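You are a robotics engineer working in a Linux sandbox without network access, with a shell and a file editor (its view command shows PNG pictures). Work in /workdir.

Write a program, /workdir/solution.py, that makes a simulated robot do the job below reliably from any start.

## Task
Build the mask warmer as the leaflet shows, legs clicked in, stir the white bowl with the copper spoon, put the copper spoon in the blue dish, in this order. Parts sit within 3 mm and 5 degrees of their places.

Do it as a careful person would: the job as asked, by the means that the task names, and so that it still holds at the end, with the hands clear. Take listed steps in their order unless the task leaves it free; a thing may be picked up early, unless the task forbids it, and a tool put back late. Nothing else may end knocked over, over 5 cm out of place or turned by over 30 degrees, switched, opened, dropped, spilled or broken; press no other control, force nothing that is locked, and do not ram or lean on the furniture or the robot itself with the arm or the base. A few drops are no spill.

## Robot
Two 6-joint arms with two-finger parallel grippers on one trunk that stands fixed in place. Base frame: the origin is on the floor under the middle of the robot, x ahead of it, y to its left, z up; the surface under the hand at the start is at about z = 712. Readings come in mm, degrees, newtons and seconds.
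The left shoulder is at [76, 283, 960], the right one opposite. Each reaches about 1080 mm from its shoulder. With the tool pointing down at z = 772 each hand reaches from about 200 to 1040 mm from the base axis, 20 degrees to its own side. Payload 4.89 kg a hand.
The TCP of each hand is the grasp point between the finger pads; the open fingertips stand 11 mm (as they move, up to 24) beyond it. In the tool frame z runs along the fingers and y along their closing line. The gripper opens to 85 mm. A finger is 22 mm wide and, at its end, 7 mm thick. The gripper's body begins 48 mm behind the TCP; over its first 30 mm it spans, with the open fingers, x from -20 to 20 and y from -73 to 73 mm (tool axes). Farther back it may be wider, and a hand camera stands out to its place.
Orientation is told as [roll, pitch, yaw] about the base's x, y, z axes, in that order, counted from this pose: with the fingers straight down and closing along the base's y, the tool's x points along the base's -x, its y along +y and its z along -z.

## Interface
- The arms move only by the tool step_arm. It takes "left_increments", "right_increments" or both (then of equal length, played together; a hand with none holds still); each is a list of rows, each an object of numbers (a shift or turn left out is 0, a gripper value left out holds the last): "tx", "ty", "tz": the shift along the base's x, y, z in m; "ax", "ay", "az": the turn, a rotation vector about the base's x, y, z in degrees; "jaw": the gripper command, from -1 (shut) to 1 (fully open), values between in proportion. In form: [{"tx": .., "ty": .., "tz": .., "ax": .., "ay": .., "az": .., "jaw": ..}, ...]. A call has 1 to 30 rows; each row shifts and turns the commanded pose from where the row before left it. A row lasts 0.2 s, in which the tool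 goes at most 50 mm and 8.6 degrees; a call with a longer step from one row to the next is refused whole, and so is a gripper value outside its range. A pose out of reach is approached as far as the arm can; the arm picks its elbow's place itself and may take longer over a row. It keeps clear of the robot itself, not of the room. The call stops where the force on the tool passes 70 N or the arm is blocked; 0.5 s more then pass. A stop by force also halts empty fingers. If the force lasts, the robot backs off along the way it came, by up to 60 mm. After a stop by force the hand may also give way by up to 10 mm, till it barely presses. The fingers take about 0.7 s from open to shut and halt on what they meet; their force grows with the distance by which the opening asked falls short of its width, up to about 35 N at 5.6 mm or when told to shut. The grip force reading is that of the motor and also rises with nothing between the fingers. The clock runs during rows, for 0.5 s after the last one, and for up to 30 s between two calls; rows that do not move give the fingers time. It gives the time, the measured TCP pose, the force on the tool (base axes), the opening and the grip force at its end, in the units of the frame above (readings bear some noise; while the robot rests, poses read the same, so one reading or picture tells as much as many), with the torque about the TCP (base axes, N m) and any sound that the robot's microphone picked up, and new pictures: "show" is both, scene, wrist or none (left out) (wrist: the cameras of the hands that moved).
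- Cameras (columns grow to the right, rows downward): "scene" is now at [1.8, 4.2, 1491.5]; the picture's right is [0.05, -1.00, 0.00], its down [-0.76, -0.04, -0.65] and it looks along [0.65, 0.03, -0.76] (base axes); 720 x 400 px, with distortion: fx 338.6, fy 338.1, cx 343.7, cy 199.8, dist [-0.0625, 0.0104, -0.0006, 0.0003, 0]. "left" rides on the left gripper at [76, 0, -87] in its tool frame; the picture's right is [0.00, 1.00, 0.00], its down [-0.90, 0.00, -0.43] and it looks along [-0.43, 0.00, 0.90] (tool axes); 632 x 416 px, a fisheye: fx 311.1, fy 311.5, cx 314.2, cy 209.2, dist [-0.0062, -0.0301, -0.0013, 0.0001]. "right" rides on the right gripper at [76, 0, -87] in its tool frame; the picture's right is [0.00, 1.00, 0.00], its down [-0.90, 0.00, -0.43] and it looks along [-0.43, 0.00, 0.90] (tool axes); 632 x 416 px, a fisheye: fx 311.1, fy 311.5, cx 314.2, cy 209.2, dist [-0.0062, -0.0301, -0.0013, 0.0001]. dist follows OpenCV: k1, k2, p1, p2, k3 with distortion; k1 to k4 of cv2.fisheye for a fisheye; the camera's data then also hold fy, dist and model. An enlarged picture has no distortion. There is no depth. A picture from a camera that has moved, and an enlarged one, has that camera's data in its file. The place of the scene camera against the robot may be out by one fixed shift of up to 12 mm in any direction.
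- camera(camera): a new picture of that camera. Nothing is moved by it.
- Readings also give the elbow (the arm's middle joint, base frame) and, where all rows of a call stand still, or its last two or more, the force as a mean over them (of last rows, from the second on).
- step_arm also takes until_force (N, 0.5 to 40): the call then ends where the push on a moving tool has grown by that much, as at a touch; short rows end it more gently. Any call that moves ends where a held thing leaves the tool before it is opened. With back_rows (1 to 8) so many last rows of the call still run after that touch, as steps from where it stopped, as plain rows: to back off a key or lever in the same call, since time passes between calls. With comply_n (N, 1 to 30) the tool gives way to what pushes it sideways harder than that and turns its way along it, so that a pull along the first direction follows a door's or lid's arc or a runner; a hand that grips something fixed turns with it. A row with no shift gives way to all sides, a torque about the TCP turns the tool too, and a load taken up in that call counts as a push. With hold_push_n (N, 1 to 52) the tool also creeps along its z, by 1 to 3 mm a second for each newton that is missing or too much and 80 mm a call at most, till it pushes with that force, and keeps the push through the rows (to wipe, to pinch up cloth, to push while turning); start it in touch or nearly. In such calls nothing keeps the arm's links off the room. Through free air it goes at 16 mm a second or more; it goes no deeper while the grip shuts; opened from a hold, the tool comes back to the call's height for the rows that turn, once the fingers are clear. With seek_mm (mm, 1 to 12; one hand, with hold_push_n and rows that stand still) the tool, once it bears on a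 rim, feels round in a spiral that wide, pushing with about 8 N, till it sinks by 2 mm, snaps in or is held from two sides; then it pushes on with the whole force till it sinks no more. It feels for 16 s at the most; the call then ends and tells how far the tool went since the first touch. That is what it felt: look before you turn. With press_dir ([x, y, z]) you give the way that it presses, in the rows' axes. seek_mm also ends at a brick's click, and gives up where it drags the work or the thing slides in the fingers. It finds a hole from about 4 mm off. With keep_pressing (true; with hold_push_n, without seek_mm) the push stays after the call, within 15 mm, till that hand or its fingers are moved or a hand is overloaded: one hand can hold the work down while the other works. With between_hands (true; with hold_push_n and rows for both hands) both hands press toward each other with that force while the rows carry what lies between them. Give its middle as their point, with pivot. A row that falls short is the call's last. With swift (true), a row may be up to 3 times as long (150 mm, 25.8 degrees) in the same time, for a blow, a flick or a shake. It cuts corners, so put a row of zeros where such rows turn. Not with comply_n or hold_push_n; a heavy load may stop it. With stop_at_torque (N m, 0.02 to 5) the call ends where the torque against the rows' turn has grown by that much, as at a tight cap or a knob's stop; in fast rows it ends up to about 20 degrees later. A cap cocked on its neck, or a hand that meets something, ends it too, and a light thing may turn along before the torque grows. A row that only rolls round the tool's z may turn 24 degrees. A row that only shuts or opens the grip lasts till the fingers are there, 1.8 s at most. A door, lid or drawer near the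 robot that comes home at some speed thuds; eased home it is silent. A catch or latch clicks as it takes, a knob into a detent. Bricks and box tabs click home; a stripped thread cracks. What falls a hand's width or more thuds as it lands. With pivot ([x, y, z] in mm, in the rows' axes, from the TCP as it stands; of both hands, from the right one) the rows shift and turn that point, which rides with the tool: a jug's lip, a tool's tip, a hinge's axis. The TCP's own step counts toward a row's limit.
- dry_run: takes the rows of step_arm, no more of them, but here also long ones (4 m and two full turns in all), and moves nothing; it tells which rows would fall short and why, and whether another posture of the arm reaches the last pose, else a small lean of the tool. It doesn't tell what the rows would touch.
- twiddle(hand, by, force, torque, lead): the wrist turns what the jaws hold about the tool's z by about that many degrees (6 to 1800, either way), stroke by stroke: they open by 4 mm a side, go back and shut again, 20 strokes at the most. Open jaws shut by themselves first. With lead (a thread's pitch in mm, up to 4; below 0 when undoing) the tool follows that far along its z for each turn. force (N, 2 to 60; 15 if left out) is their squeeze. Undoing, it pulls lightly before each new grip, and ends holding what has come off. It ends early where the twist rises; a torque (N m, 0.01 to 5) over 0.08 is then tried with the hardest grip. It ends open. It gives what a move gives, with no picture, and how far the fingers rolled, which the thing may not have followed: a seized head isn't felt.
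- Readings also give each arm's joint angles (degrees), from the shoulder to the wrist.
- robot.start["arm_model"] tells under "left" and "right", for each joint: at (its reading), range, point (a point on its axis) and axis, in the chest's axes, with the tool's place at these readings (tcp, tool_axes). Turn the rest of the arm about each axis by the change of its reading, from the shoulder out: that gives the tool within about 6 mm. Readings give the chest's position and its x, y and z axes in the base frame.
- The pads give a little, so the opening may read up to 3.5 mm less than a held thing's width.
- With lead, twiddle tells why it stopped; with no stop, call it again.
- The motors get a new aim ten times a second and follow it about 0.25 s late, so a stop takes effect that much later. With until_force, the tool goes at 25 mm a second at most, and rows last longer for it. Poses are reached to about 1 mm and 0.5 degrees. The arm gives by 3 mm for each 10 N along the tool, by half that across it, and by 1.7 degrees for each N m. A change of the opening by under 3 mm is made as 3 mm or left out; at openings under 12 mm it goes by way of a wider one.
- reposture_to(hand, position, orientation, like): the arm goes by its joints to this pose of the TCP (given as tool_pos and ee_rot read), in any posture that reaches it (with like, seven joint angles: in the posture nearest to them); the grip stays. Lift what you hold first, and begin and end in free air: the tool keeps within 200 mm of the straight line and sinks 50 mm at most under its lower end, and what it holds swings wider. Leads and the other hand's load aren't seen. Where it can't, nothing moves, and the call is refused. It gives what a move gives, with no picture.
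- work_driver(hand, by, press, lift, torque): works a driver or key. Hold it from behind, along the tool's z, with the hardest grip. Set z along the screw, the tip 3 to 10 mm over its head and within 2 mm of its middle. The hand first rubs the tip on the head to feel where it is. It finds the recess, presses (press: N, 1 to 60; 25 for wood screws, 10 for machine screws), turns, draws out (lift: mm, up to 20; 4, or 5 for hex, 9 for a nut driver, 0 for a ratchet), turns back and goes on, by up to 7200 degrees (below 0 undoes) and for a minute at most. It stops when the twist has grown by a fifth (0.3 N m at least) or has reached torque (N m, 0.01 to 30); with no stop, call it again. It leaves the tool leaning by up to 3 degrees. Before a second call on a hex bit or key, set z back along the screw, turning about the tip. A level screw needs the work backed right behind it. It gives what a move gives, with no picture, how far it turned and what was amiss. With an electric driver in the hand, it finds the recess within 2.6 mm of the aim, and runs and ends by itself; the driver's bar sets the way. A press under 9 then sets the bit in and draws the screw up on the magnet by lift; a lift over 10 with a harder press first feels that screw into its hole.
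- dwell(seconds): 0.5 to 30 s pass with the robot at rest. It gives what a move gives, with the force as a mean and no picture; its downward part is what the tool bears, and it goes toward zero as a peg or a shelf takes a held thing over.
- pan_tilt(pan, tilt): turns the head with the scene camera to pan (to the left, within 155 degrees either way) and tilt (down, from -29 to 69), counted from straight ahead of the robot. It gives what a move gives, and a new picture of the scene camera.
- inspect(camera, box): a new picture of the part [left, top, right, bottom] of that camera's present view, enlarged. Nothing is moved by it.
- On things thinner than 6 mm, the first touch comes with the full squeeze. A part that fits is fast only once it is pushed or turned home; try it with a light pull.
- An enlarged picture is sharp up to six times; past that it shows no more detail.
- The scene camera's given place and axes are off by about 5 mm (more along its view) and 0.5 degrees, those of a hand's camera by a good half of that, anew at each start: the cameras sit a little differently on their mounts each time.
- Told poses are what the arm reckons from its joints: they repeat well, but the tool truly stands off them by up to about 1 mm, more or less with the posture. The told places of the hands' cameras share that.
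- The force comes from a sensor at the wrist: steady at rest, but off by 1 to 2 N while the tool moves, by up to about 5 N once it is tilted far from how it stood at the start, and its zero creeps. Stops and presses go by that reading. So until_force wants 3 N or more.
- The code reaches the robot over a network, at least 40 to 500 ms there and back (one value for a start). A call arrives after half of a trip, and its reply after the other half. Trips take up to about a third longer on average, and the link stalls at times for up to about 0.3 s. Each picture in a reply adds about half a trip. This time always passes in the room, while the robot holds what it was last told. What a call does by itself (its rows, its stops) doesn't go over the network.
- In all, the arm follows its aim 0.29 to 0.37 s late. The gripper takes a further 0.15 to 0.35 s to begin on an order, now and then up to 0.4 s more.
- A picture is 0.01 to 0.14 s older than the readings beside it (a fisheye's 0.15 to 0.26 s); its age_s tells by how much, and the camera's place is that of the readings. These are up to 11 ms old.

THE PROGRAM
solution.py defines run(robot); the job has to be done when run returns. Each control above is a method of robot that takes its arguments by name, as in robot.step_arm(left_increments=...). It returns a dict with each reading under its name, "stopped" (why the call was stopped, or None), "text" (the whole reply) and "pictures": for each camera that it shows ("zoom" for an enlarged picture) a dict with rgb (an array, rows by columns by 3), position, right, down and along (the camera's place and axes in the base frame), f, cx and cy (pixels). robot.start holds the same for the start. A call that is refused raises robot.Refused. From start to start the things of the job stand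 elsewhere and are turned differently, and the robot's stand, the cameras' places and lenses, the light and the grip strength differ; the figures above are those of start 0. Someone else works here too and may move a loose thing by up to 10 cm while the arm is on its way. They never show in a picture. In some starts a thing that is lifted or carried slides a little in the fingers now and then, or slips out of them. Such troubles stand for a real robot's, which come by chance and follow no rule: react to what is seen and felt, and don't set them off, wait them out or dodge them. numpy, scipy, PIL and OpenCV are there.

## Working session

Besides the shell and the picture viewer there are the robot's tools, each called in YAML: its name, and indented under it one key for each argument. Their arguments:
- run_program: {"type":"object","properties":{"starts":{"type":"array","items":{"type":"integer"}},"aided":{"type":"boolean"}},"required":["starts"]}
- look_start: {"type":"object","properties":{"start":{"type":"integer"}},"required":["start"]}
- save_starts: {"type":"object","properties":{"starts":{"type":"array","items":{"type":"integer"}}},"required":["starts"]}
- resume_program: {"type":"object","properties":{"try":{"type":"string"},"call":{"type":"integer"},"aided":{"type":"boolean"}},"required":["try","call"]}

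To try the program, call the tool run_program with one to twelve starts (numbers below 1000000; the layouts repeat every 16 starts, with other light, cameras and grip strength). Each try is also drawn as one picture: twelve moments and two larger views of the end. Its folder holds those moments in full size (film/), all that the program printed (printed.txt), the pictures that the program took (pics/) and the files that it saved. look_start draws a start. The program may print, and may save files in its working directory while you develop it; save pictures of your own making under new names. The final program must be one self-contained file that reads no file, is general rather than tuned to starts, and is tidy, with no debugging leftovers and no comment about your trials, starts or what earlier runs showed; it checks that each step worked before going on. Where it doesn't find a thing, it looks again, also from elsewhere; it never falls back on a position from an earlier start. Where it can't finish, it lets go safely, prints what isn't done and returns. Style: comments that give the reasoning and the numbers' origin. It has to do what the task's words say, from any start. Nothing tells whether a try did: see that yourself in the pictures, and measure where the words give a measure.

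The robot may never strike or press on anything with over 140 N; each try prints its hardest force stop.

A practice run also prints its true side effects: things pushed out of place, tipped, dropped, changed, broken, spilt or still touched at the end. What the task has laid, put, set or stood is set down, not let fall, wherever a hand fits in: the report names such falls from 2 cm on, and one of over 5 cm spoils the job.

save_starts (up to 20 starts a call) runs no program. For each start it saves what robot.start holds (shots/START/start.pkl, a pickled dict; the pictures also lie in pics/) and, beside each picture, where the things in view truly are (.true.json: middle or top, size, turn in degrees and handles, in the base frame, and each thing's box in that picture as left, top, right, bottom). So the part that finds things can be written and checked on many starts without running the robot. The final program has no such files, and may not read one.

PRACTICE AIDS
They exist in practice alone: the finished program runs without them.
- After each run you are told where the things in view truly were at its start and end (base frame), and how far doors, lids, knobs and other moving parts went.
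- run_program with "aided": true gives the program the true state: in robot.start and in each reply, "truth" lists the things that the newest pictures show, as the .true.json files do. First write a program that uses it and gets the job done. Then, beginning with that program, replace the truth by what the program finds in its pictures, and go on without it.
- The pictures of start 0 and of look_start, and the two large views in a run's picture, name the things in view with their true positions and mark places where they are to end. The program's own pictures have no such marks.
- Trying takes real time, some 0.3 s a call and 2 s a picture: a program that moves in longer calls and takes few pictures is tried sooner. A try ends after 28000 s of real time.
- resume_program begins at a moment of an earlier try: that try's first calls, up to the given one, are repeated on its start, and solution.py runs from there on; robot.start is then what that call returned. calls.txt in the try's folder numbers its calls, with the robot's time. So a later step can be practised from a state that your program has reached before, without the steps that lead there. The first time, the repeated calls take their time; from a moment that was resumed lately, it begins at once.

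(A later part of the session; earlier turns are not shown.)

```bash
cd /workdir/dev; cat p6_job.py
```

```text
# ------------------------------------------------------------------ grips

def pinch(point, yaw, lean, width, depth=0.0):
    """The hand with the middle of its pads, depth behind the fingertips, over a point. It is raised
    with the lean, so that the lowest corner of the open fingertips, which is about 11 and 16 mm from
    their middle, is at that point's height."""
    R = tool(yaw, lean)
    tip = np.add(point, abs(R[2, :2]) @ (11, 16) * UP) + depth * (R[:, 2] - R[2, 2] * UP)
    return pose(tip - fingertip(width) * R[:, 2], R)


class Hold:
    """How a part is taken that lies in the pose rest: the opening that shows it is held, the opening
    to come and go with, and the hand's poses, each with a cost. The spare ones only do for moving
    it elsewhere. With feel, the fingertips go down till they touch."""

    def __init__(self, width, gap, grips, spare=(), feel=False, rest=pose()):
        self.width, self.gap, self.feel, self.rest = width, gap, feel, rest
        self.grips, self.spare = ([(cost, inv(rest) @ grip) for cost, grip in some] for some in (grips, spare))


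YAWS = range(0, 360, 15)


def round_hold(width, height):
    """Across an upright cylinder, with the fingertips at this height and 12 mm to spare on each side."""
    return Hold(width, width + 24, [((lean / 12) ** 2, pinch((0, 0, height), yaw, (0, lean), width, 8))
                                    for yaw in YAWS for lean in (0, -10, 10, -20, 20, -30)])


def wall_pinch(radius, z, yaw, lean, depth=0.0):
    """Astride a round wall, on the side of the hand's y that the radius's sign gives."""
    return pinch(turn(yaw * UP) @ (0, radius, z), yaw, lean, 5, depth)


def spoon_hold(rest):
    """By the edges of its handle, where that is wide enough not to roll over. Fingers that point
    toward the spoon's bowl leave less to turn for stirring, and the camera is best on that side,
    where it sees the tip. Close beside the warmer the hand has to lean far to clear the plate."""
    grips = [(cost + (side / 7) ** 2 + ((24 - lean) / 6) ** 2, pinch((-50, 0, 0), yaw, (side, way * lean), 12, 6))
             for cost, yaw, way in ((0, 180, 1), (3, 0, -1)) for side in (-5, 0, 5) for lean in range(0, 37, 6)]
    spare = [((x + 50) / 4 + side ** 2 / 9 + (lean / 20) ** 2, pinch((x, 0, 0), yaw, (side, lean), 12, 6))
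             for x in (-50, -30) for yaw in (0, 180) for side in (-5, 0, 5) for lean in range(-30, 61, 10)]
    return Hold(12, 23, grips, spare, feel=True, rest=rest)


HOLDS = {
    # The fingertips end 3 mm over the base once the cup is in its recess, which is 13 mm deep.
    CUP: round_hold(48, 16),
    # Likewise over the cup's rim, which is 26 mm over its floor.
    CANDLE: round_hold(38, 28.5),
    # Low enough for the whole pad to lie on the leg.
    LEG: round_hold(14, 42),
    # By its ring, away from the corners, where the pins come through. The ring is only 13 mm high,
    # so the fingertips stand on the plate and help to keep it level. It has 16 facets, and the corner
    # between two should lie on the deep side of a leaning pad: that makes the 6 degrees.
    PLATE: Hold(5, 20, [((lean / 10) ** 2, wall_pinch(55.7 * side, 5, yaw + 6 * side * np.sign(lean), (0, lean), 6))
                        for yaw in np.arange(0, 360, 22.5) if yaw % 90 != 45
                        for side in (-1, 1) for lean in range(-21, 22, 7)], feel=True),
    # By its wall, 24 mm deep. The wall and the lip flare by 13 degrees; with the fingers at that
    # slant the bowl hangs level.
    BOWL: Hold(7, 30, [((lean / 8) ** 2, wall_pinch(53.5 * side, 37.5, yaw, (-13 * side, lean)))
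                       for yaw in YAWS for side in (-1, 1) for lean in (0, -10, 10)]),
    SPOON: spoon_hold(pose()),
}
HOLDS_WHEN_FALLEN = {
    # From over its top end, half way to level, so that the hand leans as much again to stand it up.
    LEG: Hold(14, 28, [(x * x / 50 + ((abs(lean) - 45) / 10) ** 2, pinch((6 + x, 0, 0), yaw, (0, lean), 14, 10))
                       for x in (-10, 0, 10) for yaw, lean in ((0, 55), (0, 45), (0, 35), (180, -35))],
              [(x * x / 50 + (side / 7) ** 2 + (lean / 20) ** 2, pinch((x, 0, 0), yaw, (side, lean), 14, 10))
               for x in (-20, 0, 20) for yaw in (0, 180) for side in (-10, 0, 10) for lean in range(-30, 46, 15)],
              feel=True, rest=ON_ITS_SIDE),
    SPOON: spoon_hold(FACE_DOWN),
}


def strain(T):
    """What a pose of the hand costs. With the last joint near 0 the camera is on the robot's
    side, away from the leaflet. Reach is best kept to spare, also for coming down from above."""
    _, span, roll = posture(raised(T, 90))
    return (roll / 70) ** 2 + (max(0, span - 765) / 15) ** 2 if span < 807 and within_reach(T, 10) else np.inf


class Seat:
    """Where a part belongs: the poses that it may have on another thing (None for the table), into
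    which it sinks by depth. Within slack of the bottom it may be let go."""

    def __init__(self, support, poses, depth=0, slack=3):
        self.support, self.poses, self.depth, self.slack = support, poses, depth, slack

    def place(self, local):
        return self.support.pose @ local if self.support else local


def turns(x, y, z, step=15):
    """Level poses at one place, all the way round."""
    return [flat(x, y, z, yaw) for yaw in range(0, 360, step)]


# ------------------------------------------------------------------ the job

# Empty fingers shut to nothing; the thinnest thing that they can hold is the spoon's handle, 2 mm.
EMPTY = 1.0
# Enough for a few slips, searches and moves aside to befall one step.
TRIES = 10


class Job(Cell):
    """The steps of the job, and the taking, putting and stirring that they are made of."""

    def __init__(self, robot):
        super().__init__(robot)
        # Of the thing in hand: its Hold, the pose and support it came from, and the troubles since.
        self.hold, self.origin, self.mishaps = None, None, 0

    # -------------------------------------------------------------- taking

    def plans(self, thing, start, grips, seat, planned=()):
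        """The ways to bring a thing from start to a seat, the easiest first: the cost, one of the
        grips, and the thing's pose on the seat."""
        gap = self.hold.gap

        @functools.cache
        def free(index):
            return thing is self.load or self.clear(start @ grips[index][1], gap, [thing, thing.support], planned)

        costs = [cost + (0 if thing is self.load else strain(start @ grip)) for cost, grip in grips]
        ways = [(cost + strain(seat.place(local) @ grips[index][1]), index, local)
                for index, cost in enumerate(costs) if cost < np.inf for local in seat.poses]
        for cost, index, local in sorted(ways, key=lambda way: way[0]):
            grip = grips[index][1]
            if cost < np.inf and free(index) and self.clear(seat.place(local) @ grip, gap, [thing, seat.support]):
                yield cost, grip, local

    def vacancies(self, thing):
        """Poses in which a thing could lie as it does now, between the places where things have been
        found to stand and at least 20 mm from all others; those with the most room first."""
        ground = Delaunay(np.vstack(self.ground))
        others = KDTree(np.vstack([t.points[:, :2] for t in self.things if t is not thing]))
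        rooms = []
        for x, y in itertools.product(*map(np.arange, ground.min_bound, ground.max_bound, (30, 30))):
            for T in turns(x, y, self.table, 30):
                points = apply(T @ self.hold.rest, thing.shape.points[::4])
                if ground.find_simplex(points[:, :2]).min() >= 0:
                    rooms.append((others.query(points[:, :2])[0].min(), T @ self.hold.rest))
        return (T for room, T in sorted(rooms, key=lambda room: -room[0])
                if room > 20 and not self.covered([thing.shape.middle(T)], 200, [thing]))

    def make_room(self, thing, seat, planned=()):
        """Moves a thing that can't be seated from how it lies to where it can, if there is a way."""
        places = [(cost, T) for T in itertools.islice(self.vacancies(thing), 80)
                  for cost, _, _ in itertools.islice(self.plans(thing, T, self.hold.grips, seat, planned), 1)]
        aside = Seat(None, [T for _, T in sorted(places, key=lambda place: place[0])[:25]])
        for _, grip, place in self.plans(thing, thing.pose, self.hold.grips + self.hold.spare, aside):
            self.pick(thing, grip)
            return self.lay_down(place, None)

    def size_up(self, thing):
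        """Finds a thing and chooses the hold for the way it lies."""
        self.locate(thing)
        self.hold = (HOLDS if tilt(thing.pose) < 50 else HOLDS_WHEN_FALLEN).get(thing.shape, HOLDS[thing.shape])

    def take(self, thing, seat):
        """Finds a thing and picks it up with a grip that will do for its seat."""
        if thing.doubtful and thing.shape not in BROAD:
            self.locate(seat.support)
        for _ in range(2):
            self.size_up(thing)
            for _, grip, _ in self.plans(thing, thing.pose, self.hold.grips, seat):
                return self.pick(thing, grip)
            self.make_room(thing, seat)
        raise Trouble(f"there is no room to take the {thing.shape.name}")

    def make_way(self, spoon, base, rest):
        """A spoon that lies where the finished warmer would keep the hand from it is moved beforehand."""
        if self.load:
            self.lay_down(*self.origin)
        warmer = [(base.pose, WARMER)]
        self.size_up(spoon)
        if not any(self.plans(spoon, spoon.pose, self.hold.grips, rest, warmer)):
            for thing in self.things:
                if thing is not spoon and not thing.support:
                    self.locate(thing)
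            self.make_room(spoon, rest, warmer)

    def pick(self, thing, grip):
        """Takes a thing. It may be moved at any time, so it is measured again from just above, and once
        more before the fingers shut. The forces that end the way down lie over the sensor's 2 N of error."""
        arm, hold = self.arm, self.hold
        arm.open(hold.gap)
        lift = thing.top + 15 - apply(thing.pose @ grip, hand_points(hold.gap))[:, 2].min()
        self.travel(raised(thing.pose @ grip, lift))
        # After any trouble from here on it is sought afresh, whichever way it lies.
        support, thing.doubtful = thing.support, True
        if not self.confirm(thing):
            raise Trouble(f"the {thing.shape.name} is no longer there")
        # The fingers may knock it off what it stands on.
        thing.put(thing.pose, None)
        goal = thing.pose @ grip
        arm.move(raised(goal, lift))
        if not arm.creep(raised(goal, 4 if hold.feel else 0), 4, 7) and hold.feel:
            arm.creep(raised(goal, -4), 1.5, 3.5)
        if not -5 < arm.pose[2, 3] - goal[2, 3] < 3:
            raise Trouble(f"the fingers did not get down around the {thing.shape.name}")
        # From so close the edges of shiny things are poor, but a rough match tells that it is still there.
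        # Seen end on, the spoon's place along its length is unsure by some 4 mm.
        view = self.look(thing.middle, thing.shape.size + 20)
        T = self.recognise([view], thing, thing.pose, SLIDES, stricter=-0.15, enough=0)
        if T is None or apart(T @ grip, arm.pose) > (7 if thing.shape is SPOON else 3):
            raise Trouble(f"the {thing.shape.name} is not between the fingers")
        thing.seen_at(T)
        arm.open(0)
        if not self.gripping():
            arm.open(hold.gap)
            raise Trouble(f"the fingers did not shut on the {thing.shape.name}")
        self.origin, self.mishaps = (thing.pose, support), 0
        thing.put(thing.pose, arm)
        # Shutting has drawn it to the middle between the pads.
        thing.local[1, 3] = inv(grip)[1, 3]
        self.lift(30)

    def lift(self, height):
        """A load that slips on the way up may be left hanging by its rim, and would fall on the way.
        So one that has slid by half the depth of the shallowest grip goes straight back down."""
        self.arm.move(raised(self.arm.pose, height), 6)
        try:
            if self.check_load() > 5:
                raise Trouble(f"the {self.load.shape.name} has slid down in the fingers")
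        except Trouble:
            if self.arm.gap > EMPTY:
                self.arm.creep(raised(self.arm.pose, -height), 3, 4)
            self.let_go(*self.origin)
            raise

    def gripping(self):
        """The pads give, so the opening may read up to 3.5 mm short."""
        return -3.5 < self.arm.gap - self.hold.width < 4

    def check_load(self):
        """Measures how the load sits in the fingers, and tells how far it has slid between the pads."""
        thing, hand = self.load, self.arm.pose
        if not self.gripping():
            raise Trouble(f"the {thing.shape.name} has slipped out or turned over")
        pads = apply(hand, (0, 0, fingertip(self.arm.gap) - 8))
        x, y, z = hand[:3, :3].T
        # It mostly slides downward, or swings about the line between the pads.
        sag = 3 if thing.shape in BROAD else 0.8
        freedom = [(*(size * axis), 0, 0, 0) for size, axis in ((0.6, x), (0.5, y), (2, UP))]
        freedom += [about(thing.pose, pads, axis) for axis in (sag * x, 3 * y, 0.4 * sag * z)]
        if thing.shape is SPOON:
            # From so close its highlights run like its edges, and would lead a needless search astray.
            options = dict(stricter=-0.1, enough=0.5)
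        else:
            # The fingers' edges lend support to a pose that it has left, so it is sought all along the pads.
            options = dict(stricter=0.1, enough=1, leaps=[(0, 0, rise, 0, 0, 0) for rise in range(-32, 33, 4)])
        view = self.look(thing.middle, thing.shape.size + 12)
        T = self.recognise([view], thing, thing.pose, freedom, stride=1, **options)
        if T is None:
            raise Trouble(f"the {thing.shape.name} is not in the fingers as it was taken")
        if thing.shape is LEG and self.origin[1]:
            T = steadied(thing.pose, T, view)
        slide = norm(apply(T @ inv(thing.pose), pads) - pads)
        print('   in hand', thing.shape.name, (T[:3,3]-thing.pose[:3,3]).round(1), turn_vector(T@inv(thing.pose))@hand[:3,:3], 'w', self.arm.gap, 'slide', round(slide,1)) #DBG
        thing.put(T, self.arm)
        return slide

    # -------------------------------------------------------------- putting

    def seating(self, seat):
        """The way round in which the load is easiest to seat."""
        for _, _, local in self.plans(self.load, self.load.pose, [(0, inv(self.load.local))], seat):
            return local
        raise Trouble(f"there is no room to put the {self.load.shape.name}")

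    def bring(self, seat, local):
        """Carries the load over a pose on its seat, 15 mm above all that stands there, and measures
        both from there. It is brought again if it has turned by more degrees than the seat has slack."""
        for _ in range(4):
            place = seat.place(local)
            top = max(t.top for t in self.things if t is not self.load and apart(t.pose, place) < 80)
            lift = top + 15 - apply(place, self.load.shape.points)[:, 2].min()
            self.travel(raised(place @ inv(self.load.local), lift))
            if not self.confirm(seat.support):
                self.locate(seat.support)
                continue
            self.check_load()
            if norm(turn_vector(self.load.pose @ inv(seat.place(local)))) < seat.slack:
                return
        raise Trouble(f"the {self.load.shape.name} could not be brought over its place")

    def line_up(self, place, above):
        """Brings the load exactly over a place. The arm's aim goes in steps of a millimetre and
        half a degree, so what the first move leaves is made up in whole millimetres."""
        arm = self.arm
        arm.move(raised(place @ inv(self.load.local), above), 12)
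        miss = np.round(0.9 * (place - self.load.pose)[:2, 3])
        if miss.any():
            arm.move(pose((*miss, 0)) @ arm.pose)

    def click_in(self, place):
        """Pushes a leg home. A light push first sinks a foot that is in its hole, which is 11 mm
        deep. Only one that stays high gets the spiral, which from inside would drag the base about.
        A push fit takes 30 N at the most; the last push allows for the friction of a leg that leans."""
        arm = self.arm
        clicked = arm.push(12)
        if not clicked and self.load.pose[2, 3] - place[2, 3] > 6:
            arm.ease_off()
            clicked = arm.push(30, seek_mm=4)
        for force in (30, 42):
            if not clicked and self.load.pose[2, 3] - place[2, 3] < 6:
                clicked = arm.push(force)
        arm.ease_off()
        if not clicked:
            raise Trouble("the leg did not click")

    def let_go(self, T, support):
        """Opens the fingers, notes that the load is now at T, and draws the fingers up from it."""
        thing = self.load
        self.arm.open(self.hold.gap)
        thing.put(T, support)
        self.arm.move(raised(self.arm.pose, 45), 20)

    def lay_down(self, T, support):
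        """Sets the load down by feel."""
        goal = T @ inv(self.load.local)
        self.travel(raised(goal, 40))
        self.arm.creep(raised(goal, -15), 2, 4)
        self.let_go(T, support)

    def set_down(self, seat):
        """Lowers the load into its seat till it touches, and lets go only once it is all the way in."""
        arm, thing = self.arm, self.load
        local = self.seating(seat)
        self.bring(seat, local)
        place = seat.place(local)
        self.line_up(place, seat.depth + 5)
        arm.creep(raised(arm.pose, place[2, 3] - thing.pose[2, 3] - 3), 2, 4)

        def high():
            return thing.pose[2, 3] - place[2, 3] > seat.slack

        if thing.shape is LEG:
            self.click_in(place)
        elif high():
            # It may only have slid down in the fingers. If not, it is pushed like a leg, but lightly.
            self.check_load()
            for spiral in ({}, dict(seek_mm=4)):
                if high():
                    arm.push(8, **spiral)
                    arm.ease_off()
            if high():
                raise Trouble(f"the {thing.shape.name} did not go into its place")
        self.let_go(place, seat.support)

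    def check_seated(self, thing, support):
        """The parts of the warmer have to sit within 3 mm and 5 degrees. A plate that lies low and level
        is on its pins, even if they were reckoned a little off. The spoon has 12 mm of room in its dish,
        and may come to rest rolled over to one side of its round bowl."""
        shape, place = thing.shape, thing.pose
        self.arm.open(85)
        view = self.visit(thing.middle, shape.radius + 40, 230)
        if shape is SPOON:
            freedom, stride = [*SLIDES, about(place, place[:3, 3], 8 * place[:3, 0])], 0.5
        else:
            freedom, stride = np.diag([2, 2, 1, 2, 2, 2 if shape.period else 0]), 1
        T = self.recognise([view], thing, place, freedom, stride=stride, enough=1)
        if shape is BOWL:
            # It has nearly 3 mm of play. Measured in one picture, it and the plate share the camera's error.
            self.confirm(support, view)
        room, lean = {SPOON: (12, 45), PLATE: (5, 4)}.get(shape, (3, 4))
        if T is None or max(apart(T, support.pose), abs(T - place)[2, 3]) > room or tilt(inv(place) @ T) > lean:
            thing.put(place, None)
            raise Trouble(f"the {shape.name} does not sit in its place")
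        thing.put(pose((*T[:2, 3], place[2, 3]), place[:3, :3]), support)
        thing.doubtful = False

    def put(self, thing, seat):
        """Brings a thing to its seat from wherever it is, which may be the hand."""
        if not self.load:
            self.take(thing, seat)
        self.set_down(seat)
        # A leg's click has told that it is home.
        if thing.shape is not LEG:
            self.check_seated(thing, seat.support)

    def put_bowl(self, bowl, ring):
        """The plate has a millimetre of play on its pins, which leaves the bowl 2 mm off the plate's
        middle if it is to be within 3 of the base's too. A second or third try mostly does that."""
        for _ in range(3):
            self.put(bowl, ring)
            if norm(bowl.local[:2, 3]) < 2:
                break

    # -------------------------------------------------------------- stirring

    def over_oil(self, bowl, roll):
        """Measures the bowl, with the camera looking down past the spoon."""
        for _ in range(3):
            self.travel(self.viewpoint(bowl.middle, 280, roll))
            if self.confirm(bowl):
                return
            self.locate(bowl)
        raise Trouble("the bowl was not seen from above")

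    def specks(self, bowl):
        """The share of the oil's middle that is taken up by pale drops that are not mixed in.
        A drop is 0.8 bluer, in logarithms, than the oil around it and under 21 mm wide."""
        middle = apply(bowl.pose, (0, 0, OIL))
        view = self.look(middle, 70)
        pickle.dump(dict(picture=view.picture,camera=view.camera,hand=self.arm.pose,gap=self.arm.gap,bowl=bowl.pose,spoon=self.load.pose),open(f'oil{self.robot._c}.pkl','wb')) #DBG
        ticks = np.arange(-40.0, 41)
        grid = np.stack([*np.meshgrid(ticks, ticks), np.zeros((81, 81))], -1)
        pale = sample(view.logs, view.project(middle + grid)) @ np.float32([-1, 0, 1])
        drops = cv2.morphologyEx(pale, cv2.MORPH_TOPHAT, cv2.getStructuringElement(cv2.MORPH_ELLIPSE, (21, 21)))
        return np.mean(drops[norm(grid, axis=2) < 28] > 0.25)

    def go_round(self, spoon, bowl, widest):
        """Dips the spoon, stirs in circles of up to this radius, and lifts it out."""
        # Nearly upright, all of the spoon goes round the bowl's middle. Its tip is 4 mm over the
        # bowl's floor, which is 6.5 mm thick, so that it doesn't drag and turn in the fingers.
        upright = pose((3, 0, 10.5), turn((0, 82, 0))) @ pose(-apply(self.hold.rest, SPOON_SIDE[-1])) @ self.hold.rest
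        middle = bowl.pose @ self.seating(Seat(bowl, [T @ upright for T in turns(0, 0, 0)])) @ inv(spoon.local)
        self.travel(raised(middle, 75))
        if self.arm.creep(middle, 4, 4):
            raise Trouble("the spoon did not get down into the bowl")
        # The oil mixes only where the spoon passes several times, so the 20 rounds widen from the middle.
        for done in np.arange(1, 241).reshape(10, 24) / 12:
            radii = np.interp(done, (0, 0.5, 11, 19.5, 20), (0, 10, widest, widest, 0))
            if self.gripping():
                self.arm.follow([pose(turn(360 * n * UP) @ (r, 0, 0)) @ middle for r, n in zip(radii, done)])
        self.arm.move(raised(middle, 75), 12)

    def mixed(self, bowl):
        """Unstirred, drops cover a quarter of the oil; under a tenth of that is taken for none.
        A lamp's reflection looks like a drop, but not from every side."""
        for roll in (0, 50):
            self.over_oil(bowl, roll)
            print('   specks after', round(self.specks(bowl), 3), 'w', self.arm.gap, bowl.local[:2,3].round(1)) #DBG
            if self.specks(bowl) < 0.02:
                return True
        return False

    def stir(self, spoon, bowl, ring, rest):
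        """Stirs till the oil looks even. The spoon is taken so that it can also be laid on its rest."""
        def centred():
            """Within the ring's play, and a millimetre for the error of a far picture."""
            return bowl.support is ring.support and norm(bowl.local[:2, 3]) < 3.7

        if self.load is not spoon:
            if not centred():
                self.put_bowl(bowl, ring)
            self.locate(rest.support)
            self.take(spoon, rest)
        self.over_oil(bowl, 0)
        print('   specks before', round(self.specks(bowl), 3), bowl.local[:2,3].round(1)) #DBG
        # The bowl is 50 mm in radius and the spoon 33 mm wide, which leaves 33 mm to go round in.
        for widest in (25, 29):
            self.check_load()
            self.go_round(spoon, bowl, widest)
            if self.mixed(bowl) and centred():
                return
            if not centred():
                break
        # The spoon may not sit in the fingers as it is reckoned to, so it is taken anew.
        self.lay_down(*self.origin)
        raise Trouble("the oil is not mixed yet" if centred() else "the bowl has shifted in its ring")

    # -------------------------------------------------------------- the steps

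    def survey(self):
        """Takes both arms out of the head's view, and notes roughly where the parts are."""
        self.idle_arm.move(pose(PARK["right"], tool(-30)))
        overview = self.overview()
        self.things = []
        for shape in (BASE, BLOCK, DISH, BOWL, PLATE, CUP, CANDLE, SPOON):
            self.things.append(Thing(shape, self.guesses(overview, shape)[0]))
        block = self.things[1]
        self.things += [Thing(LEG, block.pose @ flat(*slot, 9), block) for slot in SLOTS]

    def measure(self, base):
        """The base is large, flat and sharp-edged, so it serves to measure the table and the camera."""
        self.locate(base)
        self.feel_table(base)
        self.calibrate(base)

    def recover(self):
        """Gets the hand back into free air after a trouble. A grip that has failed twice is given up."""
        self.arm.ease_off()
        if self.load:
            self.arm.open(0)
        if self.load and self.arm.gap < EMPTY:
            self.load.put(flat(*self.load.middle[:2], self.table), None)
        self.arm.move(raised(self.arm.pose, np.clip(self.safe_height(self.arm.pose) - self.arm.pose[2, 3], 0, 100)), 10)
        self.mishaps += 1
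        if self.load and self.mishaps >= 2:
            self.lay_down(*self.origin)

    def attempt(self, task, step):
        """Tries a step till it works, and tells whether it did. A refused call or a picture that upsets
        the arithmetic is met like any other trouble, so that the hand is never just left where it is."""
        for tries in range(TRIES):
            try:
                if tries:
                    self.recover()
                step()
                return True
            except Exception as trouble:
                if not isinstance(trouble, Trouble): print('TROUBLE CRASH', traceback.format_exc()[-900:]) #DBG
                print(f"Trouble ({task}): {trouble}")
        return False

    def put_leg(self, legs, base, socket):
        """Fills a socket: with a leg that has fallen, if there is one, or else with the nearest."""
        if not any(leg.support is base and norm(leg.local[:2, 3] - socket) < 20 for leg in legs):
            leg = self.load or min((leg for leg in legs if leg.support is not base),
                                   key=lambda leg: (leg.support is not None, norm(leg.pose[:3, 3] - SHOULDER)))
            self.put(leg, Seat(base, turns(*socket, 9.5), 11))

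    def steps(self):
        """The job, in its order. The seats follow from the parts' sizes: the base's recess ends 7 mm over
        its underside, and the legs' shoulders at 86; the floors of the cup, the plate and the dish are
        4, 5 and 3.5 mm thick."""
        base, _, dish, bowl, plate, cup, candle, spoon, *legs = self.things
        ring = Seat(plate, turns(0, 0, 5), 14, slack=6)
        rest = Seat(dish, [T @ face for T in turns(0, 0, 3.5, 180) for face in (pose(), FACE_DOWN)], 12, slack=8)
        # The far legs go in first, so that the hand need not reach over the others.
        sockets = sorted(SOCKETS, key=lambda s: -norm(apply(base.pose, (*s, 0)) - SHOULDER))
        return [("measure the base", lambda: self.measure(base)),
                ("set the cup in the base", lambda: self.put(cup, Seat(base, turns(0, 0, 7), 13))),
                ("set the candle in the cup", lambda: self.put(candle, Seat(cup, turns(0, 0, 4), 26))),
                ("keep the spoon within reach", lambda: self.make_way(spoon, base, rest)),
                *((f"click in leg {n}", functools.partial(self.put_leg, legs, base, socket))
                  for n, socket in enumerate(sockets, 1)),
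                ("lay the plate on the legs", lambda: self.put(plate, Seat(base, turns(0, 0, 86, 90), 12))),
                ("set the bowl in the ring", lambda: self.put_bowl(bowl, ring)),
                ("stir the bowl", lambda: self.stir(spoon, bowl, ring, rest)),
                ("lay the spoon in the dish", lambda: self.put(spoon, rest)),
                ("check that the warmer still stands", lambda: self.check_seated(bowl, plate))]

    def withdraw(self):
        """Sets down what is still in the hand where it came from, and takes the hand away."""
        if self.load:
            self.lay_down(*self.origin)
        self.travel(pose(PARK["left"], tool(0)))


def run(robot):
    job = Job(robot)
    if not job.attempt("survey the table", job.survey):
        print("Not done: the whole job.")
        return
    steps = job.steps()
    while steps and job.attempt(*steps[0]):
        steps.pop(0)
    job.attempt("take the hand away", job.withdraw)
    print("Not done: " + "; ".join(task for task, _ in steps) + "." if steps else "The job is done.")
```

```bash
cd /workdir/dev; cat p5_world.py
```

```text
# ------------------------------------------------------------------ what stands where

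# Beside the robot and high up, where the arms hide nothing of the table from the head.
PARK = {"left": (450, 540, 1150), "right": (330, -620, 1150)}
# With the camera this far off, the fingertips stay over the leaflet, which stands 270 mm high.
OVER_ALL = 440


class Thing:
    """A thing's pose is kept relative to what carries it (another thing, the arm, or None for the
    table), so that it goes along when that moves. One that is doubtful may lie any way."""

    def __init__(self, shape, T, support=None):
        self.shape, self.doubtful = shape, False
        self.put(T, support)

    def put(self, T, support):
        self.support, self.local = support, inv(support.pose) @ T if support else T

    @property
    def pose(self):
        return self.support.pose @ self.local if self.support else self.local

    @property
    def middle(self):
        return self.shape.middle(self.pose)

    @property
    def points(self):
        return apply(self.pose, self.shape.points)

    @property
    def top(self):
        return self.points[:, 2].max()

    @property
    def in_block(self):
        return isinstance(self.support, Thing) and self.support.shape is BLOCK

    def seen_at(self, T):
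        """Takes over a pose from a picture: of the turns that look alike, the nearest to the old one."""
        turned = heading((inv(self.pose) @ T)[:, 0])
        alike = turned - wrap(turned, self.shape.period) if self.shape.period else turned
        self.put(T @ flat(0, 0, 0, -alike), self.support)


class Cell:
    """The arm, the cameras and all that is known about the things on the table."""

    def __init__(self, robot):
        self.robot, self.arm, self.idle_arm = robot, Arm(robot, "left"), Arm(robot, "right")
        # ground: points over which things have been seen to stand, and where there must be table.
        self.things, self.table, self.ground = [], TABLE, []
        self.lens = View(robot.start["pictures"]["left"])
        self.mount = inv(self.arm.pose) @ self.lens.camera
        self.mount_error, self.calibrated = np.zeros(6), False

    @property
    def load(self):
        return next((t for t in self.things if t.support is self.arm), None)

    @property
    def standing(self):
        """The freedom of a thing that stands, in the pictures of the hand's camera."""
        return SLIDES if self.calibrated else FLOATS

    def solids(self, but=()):
        """Poses and solids of the things whose places are known."""
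        return [(t.pose, t.shape.solids) for t in self.things if t not in but and (t.support or not t.doubtful)]

    # -------------------------------------------------------------- moving

    def bulk(self, gap):
        """Points that outline the hand and its load, in the tool frame."""
        load = [apply(self.load.local, self.load.shape.points)] if self.load else []
        return np.vstack([hand_points(gap), *load])

    def covered(self, points, height, but, planned=()):
        """Whether one of the points is inside a thing, or has one within that height over it.
        planned: poses and solids of things that are yet to come."""
        return any(solid.crossed(apply(inv(P), points), np.tile(height * P[2, :3] + 1e-7, (len(points), 1))).any()
                   for P, solids in [*self.solids(but), *planned] for solid in solids)

    def clear(self, T, gap, but, planned=()):
        """Whether the hand can come straight down to T. Its fingertips may touch what is under them."""
        points = apply(raised(T, 5), hand_points(gap))
        legs = [(t.pose, AROUND_LEG) for t in self.things if t.in_block and t not in but]
        return points[:, 2].min() > self.table and not self.covered(points, 200, but, [*planned, *legs])

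    def safe_height(self, T):
        """The height of the TCP at which the hand and its load, near T, pass 18 mm over each thing
        that they come within 25 mm of. The table's other odds and ends are not known; they get 35 mm."""
        points = apply(T, self.bulk(self.arm.gap)[::5])
        floor = np.full(len(points), self.table + 35)
        for thing in self.things:
            if thing is not self.load:
                spread = norm(thing.points[:, :2] - thing.middle[:2], axis=1).max()
                near = norm(points[:, :2] - thing.middle[:2], axis=1) < spread + 25
                floor[near] = np.maximum(floor[near], thing.top)
        return T[2, 3] + (floor + 18 - points[:, 2]).max()

    def travel(self, goal):
        """Goes up, across and down to goal, no higher than it takes to clear the things on the way.
        Of the 50 mm that a row allows, a load gets less, and the oil least, so that it doesn't slop."""
        step = 40 if not self.load else 22 if self.load.shape is BOWL else 32
        start = self.arm.pose
        height = max(max(T[2, 3], self.safe_height(T)) for T in [start, *route(start, goal, 25)])
        stops = [start, *(raised(T, height - T[2, 3]) for T in (start, goal)), goal]
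        self.arm.follow([drawn_in(T) for a, b in itertools.pairwise(stops) for T in route(a, b, step)])

    # -------------------------------------------------------------- seeing

    def aimed(self, picture=None, hand=None):
        """A view of the hand's camera, put right by the mount's error. Without a picture it only
        tells what would be seen."""
        hand = self.arm.pose if hand is None else hand
        view = View(picture or self.lens.picture, [(hand, hand_solids(self.arm.gap))])
        told = view.camera if picture else hand @ self.mount
        view.camera = nudged(told, (self.mount_error.reshape(2, 3) @ hand[:3, :3].T).ravel())
        return view

    def look(self, point, radius):
        """A picture of all within radius of a point: enlarged, unless that needs the whole view.
        A box of 110 pixels is the sixth of the view past which there is no more detail."""
        view = self.aimed()
        size = np.array(view.picture["rgb"].shape[1::-1])
        half = max(55, int(radius / view.pixel(point)))
        if half > 140:
            return self.aimed(self.robot.camera(camera="left")["pictures"]["left"])
        x, y = np.clip(view.project(point), half, size - half).astype(int).tolist()
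        reply = self.robot.inspect(camera="left", box=[x - half, y - half, x + half, y + half])
        return self.aimed(reply["pictures"]["zoom"])

    def overview(self):
        """As much of the table as the arm can reach, seen from the head in four enlarged quarters."""
        self.travel(pose(PARK["left"], DOWN))
        whole = View(self.robot.start["pictures"]["scene"])
        pixels = whole.project([(x, y, self.table) for x in (270, 700, 1150) for y in (-520, 0, 560)])
        size = whole.picture["rgb"].shape[1::-1]
        xs, ys = np.linspace(np.clip(pixels.min(0), 0, size), np.clip(pixels.max(0), 0, size), 3).T.astype(int)
        boxes = [[int(v) for v in (xs[i], ys[j], xs[i + 1], ys[j + 1])] for i in (0, 1) for j in (0, 1)]
        return View(stitched([self.robot.inspect(camera="scene", box=b)["pictures"]["zoom"] for b in boxes]))

    def guesses(self, overview, shape):
        """Where the overview suggests that a thing stands, the likeliest place first."""
        def merit(score, T):
            """The head's camera may be a centimetre off, so the match is judged with the height left free."""
            T = wide_fit([overview], shape, T, FLOATS, enough=0.75)
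            return score * agreement([overview], shape, T)[0] * max(0.1, colour_share(overview, shape, T))

        found = search(overview, shape, np.array([700, 0, self.table]), 480, 2.5 if shape.period else 2, 6)
        merits = [0 if self.covered([shape.middle(T)], 0, ()) else merit(score, T) for score, T in found]
        return [found[i][1] for i in np.argsort(merits)[::-1]]

    def viewpoint(self, point, distance, roll=0):
        """A pose of the hand that shows the point from that distance, leaning no more than the
        reach asks for. With a load the point is looked at beside it, and only the spoon may lean.
        sight is the line from the camera to the point, in the tool's axes."""
        azimuth = posture(pose(point, DOWN))[0]
        if self.load and self.load.shape is not SPOON:
            sight = (-0.1, -np.clip(self.load.local[1, 3] / 130, -0.4, 0.4), 0.92)
            level = turn(heading(self.load.pose[:, 0]) * UP) @ self.load.local[:3, :3].T
            options = [turn(yaw * UP) @ level for yaw in sorted(range(-180, 180, 20), key=abs)]
        else:
            sight = (-0.25, 0.25, 0.93) if self.load else (-0.37, 0, 0.93)
            options = [turn(turn(azimuth * UP) @ (0, -lean, 0)) @ tool(azimuth + roll) for lean in range(0, 50, 5)]
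        for R in options:
            T = pose(point - R @ (distance * np.array(sight) + self.mount[:3, 3]), R)
            T = raised(T, max(0, self.safe_height(T) - T[2, 3]))
            if within_reach(T):
                return T
        raise Trouble("it is out of reach")

    def visit(self, point, radius, distance, roll=0):
        """Goes to look at a point."""
        self.travel(self.viewpoint(point, distance, roll))
        return self.look(point, radius)

    def recognise(self, views, thing, T, freedom, stricter=0.0, **search_options):
        """The thing's pose near T, or None if the pictures don't bear it out. Under 25 edge points,
        some 6 cm of outline, could agree by chance."""
        others = self.solids(but=[thing])
        T = wide_fit(views, thing.shape, T, freedom, others, **search_options)
        share, count = agreement(views, thing.shape, T, others)
        return T if count >= 25 and share > thing.shape.least + stricter else None

    def merit(self, views, thing, T):
        """How well the pictures show a thing at T: 0 where another thing is, and 0 for the wrong
        colour, unless nearly all edges agree. (Colours are told against the table, so they are
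        less sure on other ground.) What is mostly hidden counts less."""
        shape, others = thing.shape, self.solids(but=[thing])
        share, count = agreement(views, shape, T, others)
        merit = share * count / (count + 25)
        coloured = merit > 0.75 or max(colour_share(view, shape, T, others) for view in views) > 0.12
        # The spoon is too thin to have solids, and its handle looks much like a leg that lies.
        handle = shape is LEG and any((abs(apply(inv(t.pose), shape.middle(T))[:2]) < (90, 9)).all()
                                      for t in self.things if t.shape is SPOON)
        return merit if coloured and not handle and not self.covered([shape.middle(T)], 0, [thing]) else 0

    def confirm(self, thing, view=None):
        """Checks from here that a thing is about where it was, and notes its exact place. Its height and lean
        are known better than one picture can tell them, and are doubted only if the outline won't fit otherwise."""
        view = view or self.look(thing.middle, thing.shape.size + 20)
        for freedom in (SLIDES, leans(thing.pose) if thing.in_block else FLOATS):
            T = self.recognise([view], thing, thing.pose, freedom)
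            if T is not None:
                thing.seen_at(T)
                return True
        return False

    def spot(self, thing):
        """Looks for a thing that stands within 35 mm of where it is expected."""
        shape, place = thing.shape, thing.pose[:3, 3]
        view = self.visit(thing.middle, shape.radius + 50, OVER_ALL)
        for _, guess in search(view, shape, place, 35, 1.4, 2):
            T = self.recognise([view], thing, guess, self.standing)
            if T is not None and self.merit([view], thing, T):
                thing.seen_at(raised(T, place[2] - T[2, 3]))
                return True
        return False

    def stations(self, thing):
        """Where to look for a lost thing, how far around, and with what roll of the hand: at its
        last place, then as far as it may have rolled or been moved, then where the head suggests."""
        yield from ((thing.middle[:2], reach, roll) for reach, roll in ((60, 0), (200, 0), (200, 80), (200, -80)))
        if not self.load:
            overview = self.overview()
            for outline, _, _ in landings(thing.shape):
                yield from ((T[:2, 3], 200, 0) for T in self.guesses(overview, outline)[:2])

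    def suspects(self, view, thing, point, reach):
        """Poses near a point of the table in which the picture may show the thing: each with the
        freedom that it has, and a handicap. A pose that is free to tilt always fits a bit better, and
        things come to rest on the table more often than on each other."""
        shape, others = thing.shape, self.solids(but=[thing])
        for outline, rests, levels in landings(shape):
            for level in levels:
                guesses = search(view, outline, np.array([*point, self.table + level]), reach, 1.2 + reach / 250)
                for T in (guess @ rest for _, guess in guesses for rest in rests):
                    ways = [(self.standing, 0), (tumbles(shape, T), 0.12)]
                    for freedom, handicap in ways if shape in LANDINGS else ways[:1]:
                        yield fit([view], shape, T, freedom, others), freedom, handicap + 0.04 * bool(level)

    def seek(self, thing):
        """Finds a thing whichever way it lies. What one picture suggests has to hold from another
        side before the hand goes near. Two near pictures then tell its height and its tilt."""
        shape, tried = thing.shape, []

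        def ranked(views, suspects):
            """The suspects that the pictures support, the best first."""
            merits = [(self.merit(views, thing, s[0]) - s[2], s) for s in suspects if s[0] is not None]
            print('   ranked', shape.name, len(views), [(round(float(m),2), _p(s[0])) for m,s in sorted(merits,key=lambda m:-m[0])[:3]]) #DBG
            return [suspect for merit, suspect in sorted(merits, key=lambda m: -m[0]) if merit > 0.3]

        def borne_out(views, suspects):
            """The same, once they have been fitted to these pictures."""
            return ranked(views, [(self.recognise(views, thing, s[0], s[1]), *s[1:]) for s in suspects])

        for point, reach, roll in self.stations(thing):
            view = self.visit(np.array([*point, self.table]), reach + shape.size, OVER_ALL, roll)
            suspects = ranked([view], [s for s in self.suspects(view, thing, point, reach)
                                       if all(norm(shape.middle(s[0]) - place) > 15 for place in tried)])
            if not suspects:
                continue
            tried.append(shape.middle(suspects[0][0]))
            suspects = [s for s in suspects if norm(shape.middle(s[0]) - tried[-1]) < 50][:8]
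            rolls = roll - np.copysign(80, roll), roll
            if not borne_out([self.visit(tried[-1], shape.size + 25, OVER_ALL, rolls[0])], suspects):
                continue
            views = [self.visit(tried[-1], shape.size + 25, 240, roll) for roll in rolls[not self.calibrated:]]
            for T, _, _ in borne_out(views, suspects):
                if shape not in LANDINGS:
                    return thing.seen_at(raised(T, self.table - T[2, 3]))
                return thing.put(foot_first(views, T) if shape is LEG and tilt(T) > 50 else T, None)
        raise Trouble(f"the {shape.name} was not found")

    def locate(self, thing):
        """What stands on another thing has moved with it, so that is looked for first, if it can be seen."""
        if not self.load:
            self.arm.open(85)
        if thing.support and thing.shape not in BROAD:
            self.locate(thing.support)
            found = self.confirm(thing) or not thing.doubtful and self.spot(thing)
        else:
            found = not thing.doubtful and self.spot(thing)
        if not found:
            self.seek(thing)
        thing.doubtful = tilt(thing.pose) > 20
        self.ground.append(thing.points[:, :2])

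    def calibrate(self, base):
        """The hand's camera sits up to 7 mm off its told place, mostly along its view. Seen with the
        hand turned three ways, the base is in one place only for the right error of the mount."""
        self.mount_error = np.zeros(6)
        shots = []
        for roll in (-90, 0, 90):
            view = self.visit(apply(base.pose, (0, 0, BASE.height)), 120, 260, roll)
            T = search(view, BASE, base.pose[:3, 3], 30, 1.5, 1)[0][1]
            T = self.recognise([view], base, T, np.diag([10, 10, 6, 0.4, 0.4, 3]))
            if T is None:
                raise Trouble("the base was not where it had been")
            base.seen_at(T)
            shots.append((view.picture, self.arm.pose, edge_matches(view, BASE, base.pose, 1)))
            base.seen_at(flat(*T[:2, 3], self.table, heading(T[:, 0])))

        def residuals(x):
            """x counts in likely errors of the mount and the base. The edges err alike, so count an eighth."""
            self.mount_error = x[:6] * (2, 2, 5, 0.3, 0.3, 0.3)
            T = nudged(base.pose, x[6:] @ SLIDES)
            return np.concatenate([x, *(misses(self.aimed(p, hand), T, m) / 8 for p, hand, m in shots)])

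        x = least_squares(residuals, np.zeros(9), loss="soft_l1").x
        if np.percentile(8 * abs(residuals(x)), 80) > 2:
            raise Trouble("the base moved while it was measured")
        base.seen_at(nudged(base.pose, x[6:] @ SLIDES))
        self.calibrated = True

    def feel_table(self, base):
        """One view can't tell a height from the camera's error along its view, so the shut
        fingertips touch the top of the base, between its recess and its edge."""
        spot = apply(base.pose, (50, 0, BASE.height))
        goal = pose(spot + fingertip(0) * UP, tool(posture(pose(spot, DOWN))[0]))
        self.arm.open(0)
        self.travel(raised(goal, 20))
        if not self.arm.creep(raised(goal, -15), 2, 4):
            raise Trouble("the base was not felt")
        step = self.arm.pose[2, 3] - goal[2, 3]
        self.table += step
        for thing in self.things:
            if not thing.support:
                thing.put(raised(thing.pose, step), None)
        self.arm.move(raised(self.arm.pose, 30))
        self.arm.open(85)
```

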